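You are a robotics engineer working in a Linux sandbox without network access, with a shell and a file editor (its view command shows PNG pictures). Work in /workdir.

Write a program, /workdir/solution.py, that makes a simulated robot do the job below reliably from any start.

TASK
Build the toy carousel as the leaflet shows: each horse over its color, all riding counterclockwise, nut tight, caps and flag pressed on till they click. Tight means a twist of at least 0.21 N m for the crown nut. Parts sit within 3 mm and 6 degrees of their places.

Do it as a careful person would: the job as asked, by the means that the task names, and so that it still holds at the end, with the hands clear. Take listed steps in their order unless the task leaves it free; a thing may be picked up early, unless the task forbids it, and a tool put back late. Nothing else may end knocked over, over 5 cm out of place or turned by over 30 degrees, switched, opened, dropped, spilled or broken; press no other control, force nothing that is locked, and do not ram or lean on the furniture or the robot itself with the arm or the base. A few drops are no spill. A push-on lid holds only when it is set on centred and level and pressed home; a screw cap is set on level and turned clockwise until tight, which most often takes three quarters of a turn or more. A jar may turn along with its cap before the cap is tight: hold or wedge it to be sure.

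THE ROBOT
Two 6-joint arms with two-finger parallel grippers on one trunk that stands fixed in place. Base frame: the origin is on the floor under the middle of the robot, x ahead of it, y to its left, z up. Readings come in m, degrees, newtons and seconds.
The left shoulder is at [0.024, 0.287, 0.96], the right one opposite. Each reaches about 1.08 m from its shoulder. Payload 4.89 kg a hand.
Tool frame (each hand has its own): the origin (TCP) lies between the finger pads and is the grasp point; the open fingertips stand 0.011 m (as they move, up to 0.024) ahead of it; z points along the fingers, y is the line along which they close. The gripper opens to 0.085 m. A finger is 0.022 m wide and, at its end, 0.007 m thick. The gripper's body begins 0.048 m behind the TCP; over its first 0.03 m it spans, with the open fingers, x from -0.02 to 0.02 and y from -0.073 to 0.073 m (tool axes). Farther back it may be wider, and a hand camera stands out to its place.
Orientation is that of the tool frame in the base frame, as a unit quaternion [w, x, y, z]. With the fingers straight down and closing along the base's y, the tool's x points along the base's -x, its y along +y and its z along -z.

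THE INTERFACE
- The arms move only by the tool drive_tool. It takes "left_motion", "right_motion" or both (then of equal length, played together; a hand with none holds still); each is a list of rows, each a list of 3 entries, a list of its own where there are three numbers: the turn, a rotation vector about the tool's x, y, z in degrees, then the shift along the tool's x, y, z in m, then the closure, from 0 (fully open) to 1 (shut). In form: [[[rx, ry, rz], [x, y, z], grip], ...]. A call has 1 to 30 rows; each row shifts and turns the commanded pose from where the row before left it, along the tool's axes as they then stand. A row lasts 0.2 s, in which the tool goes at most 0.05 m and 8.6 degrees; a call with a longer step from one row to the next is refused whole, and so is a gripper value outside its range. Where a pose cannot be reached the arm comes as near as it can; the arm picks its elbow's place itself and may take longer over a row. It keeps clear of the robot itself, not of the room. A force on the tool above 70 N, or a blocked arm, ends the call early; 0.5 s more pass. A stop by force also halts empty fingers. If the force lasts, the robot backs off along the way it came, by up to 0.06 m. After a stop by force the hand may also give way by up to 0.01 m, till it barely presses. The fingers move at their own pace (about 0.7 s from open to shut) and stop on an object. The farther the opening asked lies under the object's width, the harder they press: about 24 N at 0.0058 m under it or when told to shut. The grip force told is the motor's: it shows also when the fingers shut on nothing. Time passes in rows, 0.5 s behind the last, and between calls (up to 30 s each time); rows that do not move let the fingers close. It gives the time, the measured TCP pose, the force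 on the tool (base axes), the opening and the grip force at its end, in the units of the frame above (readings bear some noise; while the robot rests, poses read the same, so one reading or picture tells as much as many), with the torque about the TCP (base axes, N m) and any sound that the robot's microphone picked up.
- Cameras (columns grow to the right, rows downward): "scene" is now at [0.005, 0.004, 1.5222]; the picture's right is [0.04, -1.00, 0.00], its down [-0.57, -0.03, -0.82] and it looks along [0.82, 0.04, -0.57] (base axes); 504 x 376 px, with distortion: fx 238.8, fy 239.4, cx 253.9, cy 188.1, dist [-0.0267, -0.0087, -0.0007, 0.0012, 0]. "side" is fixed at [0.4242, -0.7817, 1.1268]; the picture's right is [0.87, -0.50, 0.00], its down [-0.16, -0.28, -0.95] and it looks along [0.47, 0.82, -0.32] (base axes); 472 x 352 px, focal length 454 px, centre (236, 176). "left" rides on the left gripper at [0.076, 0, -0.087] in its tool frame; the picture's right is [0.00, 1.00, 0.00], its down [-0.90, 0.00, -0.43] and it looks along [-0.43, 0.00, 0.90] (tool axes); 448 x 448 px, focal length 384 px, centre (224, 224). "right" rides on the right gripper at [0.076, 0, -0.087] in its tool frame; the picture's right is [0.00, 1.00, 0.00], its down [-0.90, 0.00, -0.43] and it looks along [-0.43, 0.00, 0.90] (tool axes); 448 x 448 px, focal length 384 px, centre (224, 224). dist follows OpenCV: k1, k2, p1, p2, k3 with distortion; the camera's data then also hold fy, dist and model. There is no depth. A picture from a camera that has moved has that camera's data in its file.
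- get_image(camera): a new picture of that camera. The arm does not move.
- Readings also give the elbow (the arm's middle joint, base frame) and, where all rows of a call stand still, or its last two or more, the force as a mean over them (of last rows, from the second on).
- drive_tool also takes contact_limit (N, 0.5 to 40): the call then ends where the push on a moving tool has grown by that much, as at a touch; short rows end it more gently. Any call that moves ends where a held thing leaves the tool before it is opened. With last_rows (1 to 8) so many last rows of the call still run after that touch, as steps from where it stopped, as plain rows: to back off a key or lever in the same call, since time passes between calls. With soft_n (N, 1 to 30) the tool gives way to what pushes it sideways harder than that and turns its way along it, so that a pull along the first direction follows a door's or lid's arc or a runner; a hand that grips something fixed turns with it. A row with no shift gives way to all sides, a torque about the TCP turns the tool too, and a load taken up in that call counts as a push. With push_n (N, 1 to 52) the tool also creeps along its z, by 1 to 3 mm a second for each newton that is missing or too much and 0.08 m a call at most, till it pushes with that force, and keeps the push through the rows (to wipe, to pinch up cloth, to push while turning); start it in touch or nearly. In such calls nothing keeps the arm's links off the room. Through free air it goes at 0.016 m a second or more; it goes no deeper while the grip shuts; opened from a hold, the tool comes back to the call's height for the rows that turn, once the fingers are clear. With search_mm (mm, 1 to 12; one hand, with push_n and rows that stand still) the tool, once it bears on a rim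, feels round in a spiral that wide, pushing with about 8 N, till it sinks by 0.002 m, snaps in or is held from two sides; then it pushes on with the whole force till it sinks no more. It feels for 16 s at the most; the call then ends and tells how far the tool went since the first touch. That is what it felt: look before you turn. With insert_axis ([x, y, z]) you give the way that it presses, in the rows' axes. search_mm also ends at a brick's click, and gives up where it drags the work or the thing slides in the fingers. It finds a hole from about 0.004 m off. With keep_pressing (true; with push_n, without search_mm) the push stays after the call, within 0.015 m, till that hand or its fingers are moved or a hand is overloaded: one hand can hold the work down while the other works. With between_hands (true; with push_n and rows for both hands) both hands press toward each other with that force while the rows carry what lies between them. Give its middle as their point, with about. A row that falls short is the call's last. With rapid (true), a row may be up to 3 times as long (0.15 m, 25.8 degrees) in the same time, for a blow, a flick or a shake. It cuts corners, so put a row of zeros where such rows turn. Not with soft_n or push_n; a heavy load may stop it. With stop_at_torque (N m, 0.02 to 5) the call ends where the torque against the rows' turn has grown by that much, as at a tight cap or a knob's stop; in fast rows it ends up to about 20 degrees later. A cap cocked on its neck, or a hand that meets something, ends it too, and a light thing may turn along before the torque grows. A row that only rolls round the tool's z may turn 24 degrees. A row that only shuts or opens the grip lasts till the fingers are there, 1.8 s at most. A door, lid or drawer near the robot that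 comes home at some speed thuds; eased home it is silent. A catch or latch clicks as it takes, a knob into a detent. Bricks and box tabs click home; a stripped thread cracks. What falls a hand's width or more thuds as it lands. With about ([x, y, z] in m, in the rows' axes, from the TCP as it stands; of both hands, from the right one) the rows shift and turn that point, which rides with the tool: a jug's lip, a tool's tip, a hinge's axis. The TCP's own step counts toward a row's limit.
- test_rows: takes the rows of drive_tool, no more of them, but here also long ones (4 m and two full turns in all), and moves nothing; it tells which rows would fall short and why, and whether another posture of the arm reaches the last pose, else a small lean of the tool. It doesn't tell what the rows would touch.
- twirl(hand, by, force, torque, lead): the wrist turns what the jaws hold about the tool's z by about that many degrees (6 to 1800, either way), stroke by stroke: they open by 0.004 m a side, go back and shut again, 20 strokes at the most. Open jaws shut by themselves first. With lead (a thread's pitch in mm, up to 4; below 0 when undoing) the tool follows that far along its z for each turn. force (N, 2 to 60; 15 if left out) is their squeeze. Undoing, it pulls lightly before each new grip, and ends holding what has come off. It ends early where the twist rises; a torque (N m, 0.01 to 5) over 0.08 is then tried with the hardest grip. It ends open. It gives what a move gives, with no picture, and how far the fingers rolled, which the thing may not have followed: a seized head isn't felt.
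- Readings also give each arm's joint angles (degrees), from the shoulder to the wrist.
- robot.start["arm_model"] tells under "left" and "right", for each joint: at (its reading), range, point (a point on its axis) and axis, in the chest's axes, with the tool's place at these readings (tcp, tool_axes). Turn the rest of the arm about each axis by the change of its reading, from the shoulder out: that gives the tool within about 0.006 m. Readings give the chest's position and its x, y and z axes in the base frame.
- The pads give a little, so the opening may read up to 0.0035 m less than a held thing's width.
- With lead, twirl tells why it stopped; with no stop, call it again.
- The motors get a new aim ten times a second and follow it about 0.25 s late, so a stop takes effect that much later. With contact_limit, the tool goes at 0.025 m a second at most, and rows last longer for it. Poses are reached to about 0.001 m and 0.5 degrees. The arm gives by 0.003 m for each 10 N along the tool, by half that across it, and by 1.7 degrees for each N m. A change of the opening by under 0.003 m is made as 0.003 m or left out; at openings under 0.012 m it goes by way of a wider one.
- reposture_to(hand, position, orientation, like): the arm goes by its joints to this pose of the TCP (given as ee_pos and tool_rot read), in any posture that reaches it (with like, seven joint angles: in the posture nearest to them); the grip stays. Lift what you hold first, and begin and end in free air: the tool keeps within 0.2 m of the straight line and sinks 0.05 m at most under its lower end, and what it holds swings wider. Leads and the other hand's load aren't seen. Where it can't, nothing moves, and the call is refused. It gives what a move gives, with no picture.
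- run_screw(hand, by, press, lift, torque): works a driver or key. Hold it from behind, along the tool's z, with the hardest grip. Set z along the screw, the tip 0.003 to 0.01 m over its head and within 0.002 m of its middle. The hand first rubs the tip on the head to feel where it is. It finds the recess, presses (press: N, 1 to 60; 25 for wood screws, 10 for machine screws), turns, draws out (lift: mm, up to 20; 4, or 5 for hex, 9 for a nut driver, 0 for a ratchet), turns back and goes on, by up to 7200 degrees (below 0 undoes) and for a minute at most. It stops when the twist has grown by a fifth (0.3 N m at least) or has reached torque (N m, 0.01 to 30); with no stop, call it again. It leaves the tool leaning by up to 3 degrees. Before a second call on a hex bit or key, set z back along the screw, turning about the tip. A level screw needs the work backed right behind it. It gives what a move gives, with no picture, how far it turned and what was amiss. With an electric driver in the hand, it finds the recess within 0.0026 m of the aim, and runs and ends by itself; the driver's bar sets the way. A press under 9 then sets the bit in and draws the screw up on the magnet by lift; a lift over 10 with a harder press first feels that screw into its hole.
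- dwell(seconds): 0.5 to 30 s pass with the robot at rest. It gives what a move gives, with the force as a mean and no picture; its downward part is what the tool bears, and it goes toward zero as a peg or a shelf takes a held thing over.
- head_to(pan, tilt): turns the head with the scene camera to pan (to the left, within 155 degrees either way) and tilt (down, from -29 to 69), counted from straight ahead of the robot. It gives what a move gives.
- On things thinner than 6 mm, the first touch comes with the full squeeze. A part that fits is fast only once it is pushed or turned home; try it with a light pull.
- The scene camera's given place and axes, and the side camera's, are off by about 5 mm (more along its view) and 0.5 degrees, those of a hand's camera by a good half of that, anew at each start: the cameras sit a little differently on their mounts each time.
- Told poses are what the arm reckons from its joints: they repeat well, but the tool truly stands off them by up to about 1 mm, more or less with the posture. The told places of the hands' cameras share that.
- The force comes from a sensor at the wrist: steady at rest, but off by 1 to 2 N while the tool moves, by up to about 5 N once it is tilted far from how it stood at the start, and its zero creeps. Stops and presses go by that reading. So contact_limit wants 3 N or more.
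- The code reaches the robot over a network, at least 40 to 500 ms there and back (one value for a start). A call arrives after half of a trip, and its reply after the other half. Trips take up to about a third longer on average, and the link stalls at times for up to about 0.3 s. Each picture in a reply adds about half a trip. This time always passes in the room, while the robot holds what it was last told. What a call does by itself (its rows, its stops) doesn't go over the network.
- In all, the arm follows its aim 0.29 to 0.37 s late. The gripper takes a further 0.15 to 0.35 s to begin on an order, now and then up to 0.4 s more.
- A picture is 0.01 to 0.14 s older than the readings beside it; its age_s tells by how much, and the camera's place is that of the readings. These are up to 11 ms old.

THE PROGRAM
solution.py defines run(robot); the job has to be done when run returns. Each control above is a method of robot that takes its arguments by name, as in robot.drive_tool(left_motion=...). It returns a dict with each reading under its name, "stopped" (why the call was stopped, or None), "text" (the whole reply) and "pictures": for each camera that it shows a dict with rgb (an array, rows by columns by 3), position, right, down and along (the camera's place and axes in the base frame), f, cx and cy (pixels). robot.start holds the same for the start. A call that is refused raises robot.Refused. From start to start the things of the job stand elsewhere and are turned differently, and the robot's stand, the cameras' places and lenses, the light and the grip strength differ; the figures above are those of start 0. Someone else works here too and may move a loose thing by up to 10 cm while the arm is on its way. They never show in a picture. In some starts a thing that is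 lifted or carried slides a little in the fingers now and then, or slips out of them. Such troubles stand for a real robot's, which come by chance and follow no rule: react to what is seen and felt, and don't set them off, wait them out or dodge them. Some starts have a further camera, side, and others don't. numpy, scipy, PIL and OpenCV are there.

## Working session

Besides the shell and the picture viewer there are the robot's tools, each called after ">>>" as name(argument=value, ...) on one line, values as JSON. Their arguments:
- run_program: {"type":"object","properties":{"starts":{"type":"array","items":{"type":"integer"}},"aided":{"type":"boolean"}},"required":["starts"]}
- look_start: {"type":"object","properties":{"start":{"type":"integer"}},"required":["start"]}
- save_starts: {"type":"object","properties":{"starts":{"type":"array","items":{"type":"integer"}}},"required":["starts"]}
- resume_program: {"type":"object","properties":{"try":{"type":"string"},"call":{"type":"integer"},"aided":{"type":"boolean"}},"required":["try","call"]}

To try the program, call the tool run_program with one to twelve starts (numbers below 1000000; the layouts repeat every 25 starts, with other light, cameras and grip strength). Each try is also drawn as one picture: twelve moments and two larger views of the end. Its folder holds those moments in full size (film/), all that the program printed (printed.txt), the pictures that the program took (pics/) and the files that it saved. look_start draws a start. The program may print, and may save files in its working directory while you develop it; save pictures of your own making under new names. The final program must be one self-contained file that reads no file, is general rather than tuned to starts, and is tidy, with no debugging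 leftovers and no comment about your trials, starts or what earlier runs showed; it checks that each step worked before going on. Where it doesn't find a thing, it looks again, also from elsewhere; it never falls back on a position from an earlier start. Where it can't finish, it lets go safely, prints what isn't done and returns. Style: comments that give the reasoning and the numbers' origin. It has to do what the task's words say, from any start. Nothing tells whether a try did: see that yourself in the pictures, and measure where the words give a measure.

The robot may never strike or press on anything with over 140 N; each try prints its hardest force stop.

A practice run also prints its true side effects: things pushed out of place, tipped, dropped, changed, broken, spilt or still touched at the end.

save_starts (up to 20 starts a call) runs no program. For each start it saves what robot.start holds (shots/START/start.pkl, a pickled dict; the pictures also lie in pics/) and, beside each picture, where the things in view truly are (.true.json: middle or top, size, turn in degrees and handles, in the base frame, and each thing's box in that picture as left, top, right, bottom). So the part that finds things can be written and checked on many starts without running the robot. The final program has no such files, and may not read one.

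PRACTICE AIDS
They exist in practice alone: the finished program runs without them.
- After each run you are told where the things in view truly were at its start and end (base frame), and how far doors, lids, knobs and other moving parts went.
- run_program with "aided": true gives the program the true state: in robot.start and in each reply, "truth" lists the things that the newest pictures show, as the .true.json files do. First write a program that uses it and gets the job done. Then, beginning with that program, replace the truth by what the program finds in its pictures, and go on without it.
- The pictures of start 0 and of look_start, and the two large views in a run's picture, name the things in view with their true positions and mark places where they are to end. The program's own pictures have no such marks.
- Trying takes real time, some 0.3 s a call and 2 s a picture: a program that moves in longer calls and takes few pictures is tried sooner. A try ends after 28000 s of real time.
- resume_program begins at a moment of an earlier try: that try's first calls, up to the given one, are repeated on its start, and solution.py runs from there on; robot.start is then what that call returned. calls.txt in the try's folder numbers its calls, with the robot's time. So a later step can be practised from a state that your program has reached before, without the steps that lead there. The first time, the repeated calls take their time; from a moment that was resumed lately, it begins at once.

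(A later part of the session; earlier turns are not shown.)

View /workdir/runs/046_start166/film.png

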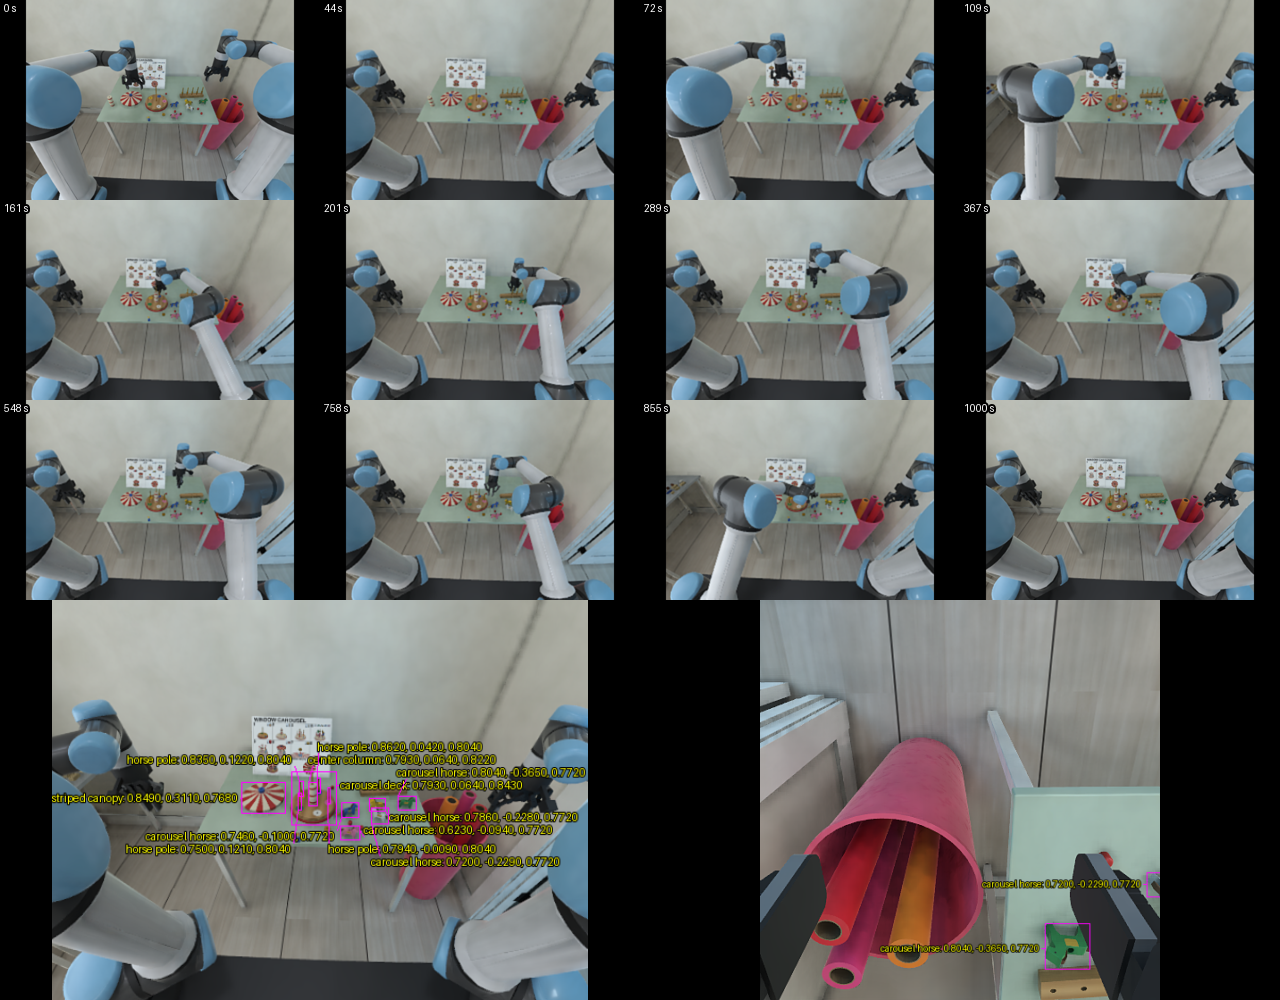

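```bash
cd /workdir; cat src/f_look.py; ls runs/046_start166/pics/*.png | tail -90 | xargs -n1 basename | tr '\n' ' '
```

```text
# ---------------------------------------------------------------------------------------
# Keeping track: every picture is checked against all that should show in it.
# ---------------------------------------------------------------------------------------

# Tool poses (x, y to the arm's own side, height over the table, heading, tilt) from which a
# hand's camera takes in its half of all that the arms can reach.
LOOKOUTS = ((0.66, 0.14, 0.32, 0, 0), (0.66, 0.44, 0.32, 0, 0), (0.83, 0.42, 0.31, 10, 8),
            (0.82, 0.15, 0.31, -10, 8))
# Headings and tilts that see the deck from all sides, for finding the camera's error.
AROUND = ((-80, 0), (-45, 25), (0, 35), (45, 25), (80, 0), (0, 0))
# No loose part stands taller than 0.115 m.
UNKNOWN_GROUND = np.array([0.8, 0, 0.115, 0.8])


class Lookout:
    def __init__(self, robot, world):
        self.robot, self.world = robot, world

    def others(self, *without):
        return [(p.shape, p.pose) for p in self.world.parts
                if not (p.lost or p in without or p.on and p.on.lost)]

    def anchor(self):
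        """The part by which the carousel is seen from above."""
        return self.world.canopy if self.world.canopy.on else self.world.deck

    def snap(self, arm):
        picture = arm.listen(self.robot.get_image(camera=arm.name))['pictures'][arm.name]
        arm.idle_force = arm.read('wrist_force')
        view = View(picture, arm.eye, arm.read('gripper_width'))
        arm.eye.note(arm.measured(), view.told)
        if arm.eye.table_colour is None:
            arm.eye.learn_table(view.rgb)
        arm.aim = moved(arm.aim, view.tool[:3, 3] - arm.aim[:3, 3])
        cells = self.world.cells
        pixels = view.project(np.dstack([cells, np.full(cells.shape[:2], self.world.table)]))
        is_table = view.sample(view.odds[..., :1], pixels)[..., 0] > 0.6
        self.world.bare |= view.inside(pixels) & is_table
        return view

    def set_level(self, arm):
        """The arms' heights differ by a millimetre or two; all go by the one at work."""
        world = self.world
        for part in world.parts:
            if part.pose is not None:
                part.pose = moved(part.pose, (arm.eye.table_height - world.table) * UP)
        world.table = arm.eye.table_height

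    def look(self, arm, *closely):
        """Take a picture and bring all poses up to date. The anchor and the parts named are
        measured; for other loose things it is enough that they are still there."""
        self.set_level(arm)
        view, anchor = self.snap(arm), self.anchor()
        view.fits = {}
        if arm.load:
            self.measure_grasp(view, arm)
        loose = [p for p in self.world.parts if p.on is None and p is not self.world.deck]
        for part in dict.fromkeys([anchor, *closely, *loose]):
            if not (part.lost or part is arm.load or part.on and part.on.lost) and view.shows(part):
                self.track(view, part, part is anchor or part in closely)
        for part in self.world.parts:
            if part.lost and not part.fallen:
                self.spot(part, [view])
        return view

    def refit(self, view, part, T, closely=True):
        """The part's fit near T, with the play that it has where it is. One picture tells
        little along its line of sight, so heights are taken from what the part rests on."""
        world, others, pivot = self.world, self.others(part), None
        if part is self.anchor():
            # This height is left a little free, so that the errors of arm and camera are
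            # the same for the carousel as for the part in the hand.
            T = moved(T, (world.table - world.deck.pose[2, 3]) * UP)
            free = slack(part, T, 3, 0.8)
        elif part.on is world.rack:
            free, pivot = freedom((1.3, 1.3, 0), (0.5, 0.5, 0)), T[:3, 3]
        elif part.on is world.deck:
            seat = world.deck.pose @ seat_of(part.kind, part.disc)
            T = moved(stood_up(T), np.r_[seat[:2, 3] - T[:2, 3], 0])
            free = slack(part, T, 0.7, 1.5 * (part.kind == 'nut'))
            if part.disc:
                # A pole leans by up to 3 degrees in its hole, with all that is on it.
                free = freedom((1.5, 1.5, 8 * has_heading(part, T)), (0.4, 0.4, 0))
                pivot = (world.deck.pose @ SEATS[part.disc])[:3, 3] + 20 * MM * UP
        else:
            free = slack(part, T, 4, 0)
        # A horse that was half hidden may have been taken for one that looks the other way.
        # On its pole it can swing all the way round, and a flag may roll as it is taken.
        turns, fits = [0] + [180] * (part.kind in ('horse', 'flag')), []
        if part.kind == 'flag' or part.kind == 'horse' and part.on is world.deck:
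            turns += [side * turn for turn in range(30, 180, 30) for side in (-1, 1)]
        for turn in turns if closely else [0]:
            fits.append(Fit([view], part.shape, T @ spin(turn), others, free,
                            16 if closely else 10, pivot))
            enough = 0.6 if turn and part.kind == 'horse' else 0.9
            if max(fit.support for fit in fits) > enough or fits[0].share < 0.4:
                break
        # A pennant seen edge on has no outline to be wrong with, so more edges count for more.
        return max(fits, key=lambda fit: fit.agreement * fit.count ** 0.3)

    def track(self, view, part, closely):
        world = self.world
        if not closely:
            outline = Outline(view, part.shape, part.pose, self.others(part), 4)
            if outline.share < 0.6 or outline.support(part.pose)[0] > 0.45:
                return
        fit = view.fits[part] = self.refit(view, part, part.pose, closely)
        if part is self.anchor():
            if fit.support > (0.5 if fit.count > 50 else 0.85) and fit.count > 20:
                world.relocate(world.deck, fit.pose @ inv(part.pose) @ world.deck.pose)
            elif fit.support < 0.4 and fit.count > 50:
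                part.lost = True
        elif fit.support > 0.55 and fit.share > 0.3 and fit.count > 15:
            world.relocate(part, fit.pose)
        elif fit.support < 0.35 and fit.share > 0.5 and fit.count > 20:
            part.lost = part.on is not world.deck

    def measure_grasp(self, view, arm):
        """Where the held part truly is: as it was taken, or else slid down and turned about
        the closing line. A held pole mirrors what lies under it, so it is placed by feel."""
        part, closing = arm.load, view.tool[:3, 1]
        axes = np.transpose([np.cross(closing, UP), closing, UP])
        others, fits = self.others(part), []
        for slid in (0, 4, 11) if part.kind != 'pole' else ():
            free = freedom((0.5, 5 if slid else 1.5, 0.7), (0.7, 0.5, 3 if slid else 0.5), axes)
            fits.append(Fit([view], part.shape, moved(view.tool @ arm.taken, -slid * MM * UP),
                            others, free, 16, view.tool[:3, 3]))
            if fits[-1].support > 0.65 and fits[-1].strain < 3.5:
                break
        best = max(fits, key=lambda fit: fit.agreement - fit.strain ** 2 / 200, default=None)
        if best:
            view.fits[part] = best
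        if best and best.support > 0.5:
            arm.grasp = inv(view.tool) @ best.pose
        self.world.relocate(part, view.tool @ arm.grasp)

    def rod_top(self, view):
        """The rod's tip. The canopy has some play on the rod, so where it stands in for the
        deck the tip is measured on its own."""
        T = self.world.deck.pose
        if view and self.world.canopy.on:
            fit = Fit([view], ROD_END, T, self.others(self.world.deck),
                      freedom((0, 0, 0), (0.7, 0.7, 0.4)), 6)
            T = fit.pose if fit.support > 0.6 and fit.count > 20 else T
        return put(T, ROD_END.height * UP[None])[0]

    def spot(self, part, views):
        """Search pictures for a part that stands or lies as it did before, but elsewhere."""
        world = self.world
        if part.kind == 'pole' and (part.pose is None or is_upright(part.pose)):
            return False
        carousel = part is world.canopy and part.on
        level = world.table + (STEPS['canopy'][0] * MM if carousel else 0)
        rests = FLAG_RESTS if part.kind == 'flag' else [shift()]
        if part.pose is not None and not is_upright(part.pose):
            rests = [part.pose]
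        for view in views:
            fit = search([view], part, self.others(part), level, rests,
                         15 if part is world.deck and part.pose is None else 0)
            if fit:
                self.found(part, fit.pose)
                return True
        return False

    def found(self, part, T):
        world = self.world
        if part is world.rack and part.pose is None:
            for pole, hole in zip(world.kind('pole'), RACK_HOLES):
                pole.pose, pole.on = T @ hole, part
        if part.pose is None:
            part.pose = T
        elif part is world.rack and T[:3, 0] @ part.pose[:3, 0] < 0:
            world.relocate(part, T @ spin(180))     # its two ends look alike
        elif part is world.canopy and part.on:
            world.relocate(world.deck, moved(world.deck.pose, T[:3, 3] - part.pose[:3, 3]))
        else:
            world.relocate(part, T)
        for other in world.parts:
            if other is part or other.on is part:
                other.lost = other.fallen = False

    def visit(self, arm, target, distance, heading=0.0, tilt=0.0):
        """Bring the arm's camera to bear on a point, if it can get there."""
        T = self.world.viewpoint(arm, target, distance, heading, tilt)
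        if T is not None:
            self.world.go(arm, T, WIDE_OPEN)
        return T is not None

    def tour(self, arm):
        """Goes through the arm's lookouts, yielding at each."""
        for x, y, z, heading, tilt in LOOKOUTS:
            place = (x, -arm.side * y, self.world.table + z)
            self.world.go(arm, tool_at(place, -arm.side * heading, tilt), WIDE_OPEN)
            yield

    def survey(self):
        """Each hand finds its camera's error on the deck, then the parts on its side."""
        world = self.world
        world.caution = [UNKNOWN_GROUND + (0, 0, world.table, 0)]
        for arm in world.arms[::-1]:
            self.adjust(arm)
            views = [self.snap(arm) for _ in self.tour(arm)]
            for part in world.parts:
                if part.lost:
                    self.spot(part, views)
        world.caution = []
        self.find_lost()

    def adjust(self, arm):
        """Calibrates a camera. The views keep wide of the rod and must all agree, as the deck
        may be moved meanwhile."""
        world, deck = self.world, self.world.deck
        for _ in range(4):
            deck.lost = True
            if not any(self.spot(deck, [self.snap(arm)]) for _ in self.tour(arm)):
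                continue
            world.caution[1:], views = [deck.posts() + (0, 0, 0, STRAYS)], []
            for heading, tilt in AROUND:
                if self.visit(arm, deck.pose[:3, 3] + DECK_TOP * UP, 0.29, heading, tilt):
                    views.append(self.snap(arm))
                    if Fit(views[-1:], DECK, deck.pose, [], slack(deck, deck.pose, 6, 6),
                           16).support < 0.55:
                        break
            else:
                T, support = calibrate(arm.eye, views, deck.pose)
                if support > 0.65:
                    arm.eye.table_height = T[2, 3]
                    self.set_level(arm)
                    deck.pose = T
                    return
            arm.eye.error = shift()
        raise Trouble('the deck was not found')

    def find_lost(self):
        """Find all that isn't where it was, the carousel first. Meanwhile the hands stay high."""
        world = self.world
        while lost := [part for part in [self.anchor(), *world.parts] if part.lost]:
            world.caution = [UNKNOWN_GROUND + (0, 0, world.table, 0)]
            try:
                self.find(lost[0])
            finally:
                world.caution = []

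    def show(self, point, distance, heading, tilt):
        """The arm that was brought to look at a point; None if neither can."""
        for arm in sorted(self.world.arms, key=lambda arm: norm(point - arm.base)):
            if self.visit(arm, point, distance, heading, tilt):
                return arm
        return None

    def inspect(self, parts):
        """Measure parts on the deck, from as many sides as it takes to see each one well."""
        parts, misses = sorted(parts, key=lambda part: -part.pose[0, 3]), Counter()
        for heading, tilt in ((0, 10), (50, 10), (-50, 10), (0, 0), (25, 25), (-25, 25)) * 2:
            arm = parts and self.show(parts[0].middle(), 0.22, heading, tilt)
            if not arm:
                continue
            fits = self.look(arm, *parts).fits
            if self.anchor().lost:
                raise Trouble('the carousel is not where it was')
            for part in [part for part in parts if part in fits and fits[part].share > 0.6]:
                misses[part] += fits[part].support < 0.3
                if fits[part].support > 0.6:
                    parts.remove(part)
                elif misses[part] == 4:
                    part.on, part.lost, part.fallen = None, True, True
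                    raise Trouble(f'the {part.name} is no longer in its place')

    def review(self):
        """Look the whole table over, to notice what isn't where it was thought to be."""
        for arm in self.world.arms:
            for _ in self.tour(arm):
                self.look(arm)

    def find(self, part):
        """Look for a part round where it was, from several sides, then all over the table."""
        def sights():
            if part.pose is not None:
                near = np.r_[part.middle()[:2], self.world.table + 0.03]
                for heading, tilt in ((0, -10), (70, 0), (-70, 0), (0, 20)):
                    yield self.show(near, 0.33, heading, tilt)
            for arm in self.world.arms:
                yield from (arm for _ in self.tour(arm))

        for arm in filter(None, sights()):
            view = self.look(arm)
            is_loose = part.kind in STEPS and part.on is not self.world.deck
            if part.lost and is_loose and not self.is_seated(part, view):
                self.examine(part, view)
            if not part.lost:
                return
        raise Trouble(f'the {part.name} was not found')

    def is_seated(self, part, view):
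        """A part that slipped when it was on its pin already has slid down to its seat."""
        deck = self.world.deck
        is_taken = any(p.on is deck and p.disc == part.disc for p in self.world.kind(part.kind))
        if is_taken or part.pose is None or norm(part.pose[:2, 3] - deck.pose[:2, 3]) > 0.1:
            return False
        part.on = deck
        fit = self.refit(view, part, self.world.set_on(part))
        if fit.support > 0.6 and fit.share > 0.4:
            part.pose, part.lost, part.fallen, deck.lost = fit.pose, False, False, False
        else:
            part.on = None
        return not part.lost

    def examine(self, part, view):
        """A fallen part may lie in any way, also on or against other things. One picture can't
        tell how, so a likely patch of its colour is looked at from three sides."""
        world, others, shape = self.world, self.others(part), part.shape
        for blob in stray_blobs(view, part, others, world.table)[:4]:
            # It is a little above what its line of sight would meet without it.
            (colour,), (distance,) = view.trace(blob[None], others)
            level = view.camera[2, 3] + view.rays(blob)[2] * distance
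            if colour != 'stripes':
                level = np.clip(level, world.table, world.table + DECK_TOP)
            hints = [Fit([view], shape, T, others, freedom((10, 10, 10), (4, 4, 12)), 16)
                     for T in guesses(view, part, others, blob, level, attitudes(part), 6)]
            hints = [fit for fit in hints if min(fit.support, fit.ground, fit.share + 0.1) > 0.4]
            if not hints:
                continue
            heart = put(max(hints, key=lambda fit: fit.agreement).pose, shape.heart[None])[0]
            arms = (self.show(heart, 0.2 + shape.radius, heading, tilt)
                    for heading, tilt in ((0, 0), (65, 15), (-65, 15), (30, 25), (-30, 25)))
            views = [self.snap(arm) for arm in islice(filter(None, arms), 3)]
            fit = tumbled((views + [view])[:3], part, others, heart)
            if fit.support > 0.55:
                self.found(part, self.settled(part, fit.pose))
                part.on = None
                return

    def settled(self, part, T):
        """A measured pose, made exact where it is clear how the part must stand."""
        # The column's ends look alike; carried toward the deck, it topples that way.
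        onward = unit((self.world.deck.pose - T)[:3, 3] * (1, 1, 0))
        if part.kind == 'column' and T[:3, 2] @ (UP + onward) < 0:
            T = T @ shift(z=COLUMN.height) @ pitch(180)
        if np.radians(lean(T)) * part.shape.radius < 2 * MM:
            T = stood_up(T)
        # Heights are measured to 2 or 3 mm, so what is that near the table rests on it.
        gap = put(T, part.shape.corners)[:, 2].min() - self.world.table
        return moved(T, -gap * UP) if gap < 3.5 * MM else T
214_right.png 217_left.png 219_left.png 221_left.png 225_right.png 227_right.png 229_right.png 231_right.png 236_left.png 239_right.png 241_right.png 244_right.png 246_right.png 250_right.png 254_left.png 256_left.png 258_left.png 260_left.png 265_right.png 267_right.png 269_right.png 271_right.png 273_right.png 275_right.png 279_right.png 287_right.png 289_right.png 291_right.png 294_right.png 296_right.png 298_right.png 300_right.png 302_right.png 304_right.png 306_right.png 309_right.png 311_right.png 315_left.png 318_right.png 321_right.png 323_right.png 325_right.png 329_right.png 333_left.png 335_left.png 337_left.png 339_left.png 343_right.png 345_right.png 347_right.png 350_right.png 352_right.png 354_right.png 356_right.png 358_right.png 362_right.png 365_right.png 367_right.png 369_right.png 371_right.png 373_right.png 377_right.png 385_right.png 387_right.png 389_right.png 391_right.png 396_left.png 399_left.png 401_left.png 403_left.png 405_left.png 408_right.png 410_right.png 412_right.png 414_right.png 416_right.png 418_right.png 420_right.png 422_right.png 427_left.png 430_right.png 432_right.png 434_right.png 436_right.png 440_right.png 443_right.png 445_right.png 447_right.png 449_right.png 452_left.png 
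```

```bash
cd /workdir && cat src/d_sight.py | sed -n 150,420p; python - <<'EOF'
import cv2, glob, numpy as np
fs = sorted(glob.glob('/workdir/runs/046_start166/pics/*t.png'))
fs = [f for f in fs if 195 <= int(f.split('/')[-1][:3]) <= 280][:30]
ims = []
for f in fs:
    im = cv2.resize(cv2.imread(f), (300, 300), interpolation=cv2.INTER_AREA); cv2.putText(im, f.split('/')[-1][:5], (3, 18), 0, 0.6, (0, 0, 255), 2); ims.append(im)
while len(ims) % 6: ims.append(ims[0] * 0)
cv2.imwrite('/workdir/tmp/a.png', np.vstack([np.hstack(ims[i:i + 6]) for i in range(0, len(ims), 6)]))
EOF
```

```text
    def __init__(self, view, shape, T, others, reach):
        self.view = view
        eye = put(inv(T), view.camera[None, :3, 3])[0]
        spacing = max(3.5 * norm(eye - shape.middle) / view.focal, shape.radius / 35)
        points, ways = map(np.vstack, zip(*[s.edges(eye, spacing) for s in shape.solids]))
        pixels = view.project(put(T, points))
        normals = unit(view.project(put(T, points + ways * 1e-4)) - pixels)[:, ::-1] * (1, -1)
        # An edge counts if it parts two colours, each 2.5 pixels wide, with nothing before it.
        probes = pixels[:, None] + np.array([-2.5, -0.4, 0.4, 2.5])[:, None] * normals[:, None]
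        own, depth = view.trace(probes, [(shape, T)])
        behind, beyond = view.trace(probes, [*others, (view.fingers, view.tool)])
        colour, distance = np.where(depth < beyond, own, behind), norm(points - eye)
        real = ((own[:, 1] != own[:, 2]) & (colour[:, 0] == colour[:, 1])
                & (colour[:, 2] == colour[:, 3]) & (depth[:, 1:3].min(1) > distance - 6 * MM))
        sides = shows_as(colour[:, 1]), shows_as(colour[:, 2])
        real &= (sides[0] * sides[1]).sum(1) == 0
        keep = real & (beyond.min(1) > distance - 3 * MM) & view.inside(pixels, 4)
        self.share = keep.sum() / max(real.sum(), 1)
        self.points, self.normals, self.expected = points[keep], normals[keep], pixels[keep]
        self.found, self.ground = self.expected, 0.0
        self.contrast = self.clear = np.zeros(keep.sum())
        if keep.any():
            self.measure([side[keep] for side in sides], depth[keep, 1:3] < np.inf, reach)

    def measure(self, sides, own, reach):
        """Along each normal, the place where the one colour gives way to the other; then,
        close by, the steepest change, which blur doesn't shift."""
        steps = np.arange(-2 * int(reach + 4), 2 * int(reach + 4) + 1) / 2
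        line = self.expected[:, None] + steps[:, None] * self.normals[:, None]
        odds, rgb = self.view.sample(self.view.odds, line), self.view.sample(self.view.rgb, line)
        # The part's own colour is sure; what lies behind it may be unknown.
        weights = (own + 0.4) / (own + 0.4).sum(1, keepdims=True)
        lead = np.einsum('nsc,nc->ns', odds, sides[0] * weights[:, :1] - sides[1] * weights[:, 1:])
        # A hole shows by being darker than its rim, also in the hand's deep shadow.
        lead += 0.6 * np.log(rgb.max(-1) + 6) * (sides[1] - sides[0])[:, -1:]
        drop = -gaussian_filter1d(lead, 3.0, axis=1, order=1, mode='nearest') * 3.0 * 2.507
        rows = np.arange(len(drop))
        at = np.argmax(drop * (abs(steps) <= reach) * (1 - 0.3 * abs(steps) / reach), axis=1)
        at = np.clip(at, 5, len(steps) - 6)
        change = unit(rgb[rows, at + 5] - rgb[rows, at - 5])
        slope = gaussian_filter1d(np.einsum('nsc,nc->ns', rgb, change), 1.6, axis=1, order=1)
        peak = np.argmax(slope * (abs(steps - steps[at][:, None]) <= 2), axis=1)
        peak = np.clip(peak, 1, len(steps) - 2)
        a, b, c = (slope[rows, peak + k] for k in (-1, 0, 1))
        offset = steps[peak] + np.clip((a - c) / np.minimum(a - 2 * b + c, -1e-6), -1, 1) / 4
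        self.found = self.expected + offset[:, None] * self.normals
        self.contrast = np.minimum(drop[rows, at], 1)
        self.clear = np.clip(self.contrast / 0.25 - 0.6, 0, 1)
        # How much of the table that should lie round the part is there.
        bare = np.r_[odds[sides[0][:, 0] > 0, 0, 0], odds[sides[1][:, 0] > 0, -1, 0]]
        self.ground = (bare.sum() + 2) / (len(bare) + 2)

    def misses(self, T, camera=None):
        pixels = self.view.project(put(T, self.points), camera)
        return ((pixels - self.found) * self.normals).sum(1)

    def weights(self):
        """Neighbouring edge points err alike: together they count as 25 at the most."""
        return self.clear * min(1, 25 / max(self.clear.sum(), 1))

    def support(self, T):
        """The share of the edges that lie where the pose T puts them, and a finer measure,
        of places and colours, to choose between poses by."""
        miss, count = self.misses(T), max(len(self.points), 12)
        return (np.clip(2.5 - abs(miss), 0, 1) @ self.clear / count,
                1 / (1 + miss ** 2) @ self.contrast / count)


class Fit:
    """A shape's pose, drawn onto its edges in some views, from the guess T and within free."""

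    def __init__(self, views, shape, T, others, free, reach=10, pivot=None):
        def misses(x):
            return np.concatenate([o.misses(nudged(T, free @ x, pivot)) for o in outlines])

        pivot = put(T, shape.heart[None])[0] if pivot is None else pivot
        x, self.pose = np.zeros(free.shape[1]), T
        for wide in [r for r in (24, 16, 10, 6, 4, 2.5, 2.5) if r <= reach]:
            outlines = [Outline(view, shape, self.pose, others, wide) for view in views]
            x = solve(misses, x, max(wide / 4, 0.5), np.hstack([o.weights() for o in outlines]))
            self.pose = nudged(T, free @ x, pivot)
        counts = [len(o.points) + 1e-6 for o in outlines]
        self.support, self.agreement, self.ground = np.average(
            [(*o.support(self.pose), o.ground) for o in outlines], axis=0, weights=counts)
        self.share, self.count = max(o.share for o in outlines), sum(counts)
        self.strain = norm(x)       # how far it went from the guess, in units of free


# The flag lies on its side, rolled till its pennant meets the table. The rest stand upright.
FLAG_RESTS = [pitch(90) @ spin(roll) for roll in (80, -80, 130, -130, 180)]


def set_down(shape, T, place):
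    """The shape, turned as T is, with its middle over place and its lowest point on it."""
    T = moved(T, -T[:3, 3])
    lowest = put(T, shape.corners)[:, 2].min()
    return moved(T, place - np.r_[put(T, shape.middle[None])[0, :2], lowest])


def has_heading(part, T):
    """Whether turning the part about the vertical makes a difference."""
    return part.kind == 'deck' or not part.shape.is_round or abs(T[2, 2]) < 0.99


def slack(part, T, place=4.0, height=0.0):
    """What is uncertain in the pose T of a part that lies still."""
    free = freedom((0, 0, 8 * has_heading(part, T)), (place, place, height))
    if part.kind == 'flag' and not is_upright(T):
        free[:3, 0] = 20 * T[:3, 2]                     # it rolls
    if part.kind == 'pole' and not is_upright(T):
        free[:3, 1] = 2.5 * np.cross(T[:3, 2], UP)      # it seesaws on its collar
    return free


def stray_blobs(view, part, others, level):
    """The middles of patches in the part's colour that nothing known accounts for and that
    are big enough, largest first."""
    own = shows_as([part.colour])[0]
    mask = (view.odds @ own)[::2, ::2] > 0.55
    pixels = np.argwhere(mask)[:, ::-1] * 2.0
    for off in ((0, 0), (3, 3), (3, -3), (-3, 3), (-3, -3)):
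        colour, _ = view.trace(pixels + off, [*others, (view.fingers, view.tool)])
        pixels = pixels[(colour != 'finger') & (shows_as(colour) @ own == 0)]
    mask = np.zeros(mask.shape, np.uint8)
    mask[tuple((pixels.T[::-1] / 2).astype(int))] = 1
    mask = cv2.morphologyEx(mask, cv2.MORPH_OPEN, np.ones((2, 2), np.uint8))
    _, _, stats, middles = cv2.connectedComponentsWithStats(mask)
    middles, area = middles[1:] * 2, stats[1:, 4] * 4
    size = part.shape.radius * view.focal / norm(view.on_level(middles, level) - view.camera[:3, 3])
    fits = (area > 0.04 * size ** 2) & (area < 6 * size ** 2) & (size > 7)
    return middles[fits][np.argsort(-area[fits])]


class Patch:
    """The piece of a view round a point, with how much each of a part's colours would explain
    there that isn't explained yet. The part's heart may be off the point by leeway."""

    def __init__(self, view, part, others, point, leeway):
        self.view, self.shape = view, part.shape
        self.middle, distance = view.project(point), norm(point - view.camera[:3, 3])
        radius = 1.2 * part.shape.radius * view.focal / distance
        step = max(radius / 22, 1)
        reach = np.round(np.array([radius, radius + leeway * view.focal / distance]) / step) * step
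        self.inner, self.wide = (grid(self.middle - r, self.middle + r, step) for r in reach)
        colour, depth = view.trace(self.wide, [*others, (view.fingers, view.tool)])
        odds = view.sample(view.odds, self.wide)
        known = (odds * shows_as(colour.ravel()).reshape(odds.shape)).sum(-1)
        seen = view.inside(self.wide) & (depth > distance - leeway)
        self.gains = {c: np.float32(seen * (odds @ shows_as([c])[0] - known))
                      for c in {'dark', *part.shape.colours}}
        # A bore keeps the part's hue, but is a good deal darker than the rest of it.
        light = np.log(view.sample(view.rgb, self.wide).max(-1) + 6)
        own = np.maximum(self.gains[part.colour], 0)
        shade = np.clip(np.average(light, weights=own ** 2 + 1e-9) - light, 0, 0.7)
        self.gains['dark'] += np.float32(6 * shade * (own + np.maximum(self.gains['dark'], 0)))

    def match(self, T):
        """The part is drawn once at T and slid to where it explains the most. Gives how much
        that is, also as a share of the drawing, and the pixel of its heart."""
        drawn, _ = self.view.trace(self.inner, [(self.shape, T)])
        score = sum(cv2.matchTemplate(gain, np.float32(drawn == c), cv2.TM_CCORR)
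                    for c, gain in self.gains.items())
        by = self.wide[np.unravel_index(score.argmax(), score.shape)] - self.inner[0, 0]
        return score.max(), score.max() / max((drawn != '').sum(), 1), self.middle + by


def turned(part, rest):
    """A way to lie, at all headings."""
    return spin(np.arange(0, 360 if has_heading(part, rest) else 1, 15)) @ rest


def attitudes(part):
    """All ways for a part to be turned, so close that a fit finds the true one from the next."""
    step = 15 if part.shape.is_round else 30
    return np.concatenate([turned(part, pitch(tilt) @ spin(roll)) for tilt in range(0, 181, step)
                           for roll in range(0, 360 if tilt % 180 else 1, step)
                           if roll == 0 or not part.shape.is_round])


def distinct(part, scored, count):
    """The best few of some (score, pose) pairs that are turned 12 degrees or more apart."""
    poses, axes = [], slice(0 if has_heading(part, shift()) else 2, 3)
    for _, T in sorted(scored, key=lambda pair: -pair[0]):
        if len(poses) < count and all((T * U)[:3, axes].sum(0).min() < 0.978 for U in poses):
            poses.append(T)
    return poses


def guesses(view, part, others, blob, level, ways, count):
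    """The likeliest poses near a blob for a part that lies on a level in one of these ways."""
    shape, scored = part.shape, []
    patch = Patch(view, part, others, view.on_level(blob, level + shape.heart[2]),
                  0.7 * shape.radius)
    for T in ways:
        T = set_down(shape, T, level * UP)
        heart = put(T, shape.heart[None])[0]
        score, filled, pixel = patch.match(moved(T, view.on_level(blob, heart[2]) - heart))
        if filled > 0.25:
            scored.append((score, moved(T, view.on_level(pixel, heart[2]) - heart)))
    return distinct(part, scored, count)


def tumbled(views, part, others, point):
    """The best fit near a point for a part that may be propped up in any way. Each attitude
    is matched in each view, and placed where the lines of sight to its matches cross."""
    def matches(T):
        return zip(*(patch.match(T) for patch in patches))

    def crossing(T, scores, rays, eyes):
        across = np.eye(3) - rays[:, :, None] * rays[:, None]
        by = np.linalg.solve(across.sum(0) + 1e-3 * np.eye(3), (across @ eyes).sum(0))
        miss = np.linalg.norm(across @ (eyes - by)) / (0.25 * shape.radius)
        return scores.sum() / (1 + miss ** 2), moved(T, by[:, 0])

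    shape, scored = part.shape, []
    patches = [Patch(view, part, others, point, 0.7 * shape.radius + 0.02) for view in views]
    eyes = np.array([view.camera[:3, 3] - point for view in views])[..., None]
    # Something of the part's colour in the background may mislead one view out of three.
    choices = [slice(None)] + [[0, 1], [0, 2], [1, 2]] * (len(views) == 3)
    for T in attitudes(part):
        T = moved(T, point - put(T, shape.heart[None])[0])
        scores, _, pixels = map(np.array, matches(T))
        rays = np.array([view.rays(pixel) for view, pixel in zip(views, pixels)])
        scored += [crossing(T, scores[used], rays[used], eyes[used]) for used in choices]
    fits = [Fit(views, shape, T, others, freedom((10, 10, 10), (4, 4, 4)), 16)
            for T in distinct(part, scored, 12)]
    # A cap's outline is much the same however it lies, so the colours inside it count most.
    return max(fits, key=lambda fit: fit.agreement * sum(next(matches(fit.pose))) ** 3)


def search(views, part, others, level, rests, height=0.0):
    """The part's fit, wherever in the first view it lies on that level (give or take height,
    in mm); None if it doesn't show. The deck is big enough to be told by a part of it."""
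    support, shown = (0.45, 0.3) if part.kind == 'deck' else (0.55, 0.62)
    for blob in stray_blobs(views[0], part, others, level)[:6]:
        fits = [Fit(views, part.shape, T, others, slack(part, T, 4 + height, height),
                    16 if height else 6)
                for rest in rests for T in guesses(views[0], part, others, blob, level,
                                                   turned(part, rest), 2 + 4 // len(rests))]
        fits = [f for f in fits
                if f.support > support and f.support * f.share > shown and f.ground > 0.45]
        if fits:
            return max(fits, key=lambda f: f.agreement)
    return None


def calibrate(eye, views, T):
    """Finds the camera's error on its mount, and the deck's pose (guess: T), that agree with
    views from several sides. Gives that pose and the support in the worst view. The mount
    is said to be off by about 3 mm and 0.3 degrees."""
    def error(x):
        return pose(x[:3] * 0.3, x[3:6] * 3 * MM)

    def deck(x):
        return nudged(T, np.r_[0, 0, x[6] * 5, x[7:] * 10], T[:3, 3])

    def misses(x):
        return np.concatenate([o.misses(deck(x), o.view.told @ error(x)) for o in outlines])

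    x = np.r_[turn_of(eye.error) / 0.3, eye.error[:3, 3] / (3 * MM), np.zeros(4)]
    for reach in (16, 10, 6, 4, 2.5, 2.5):
        outlines = [Outline(view, DECK, deck(x), [], reach) for view in views]
        x = solve(misses, x, max(reach / 4, 0.5), np.concatenate([o.weights() for o in outlines]))
        eye.error = error(x)
    return deck(x), min(o.support(deck(x))[0] for o in outlines)
```

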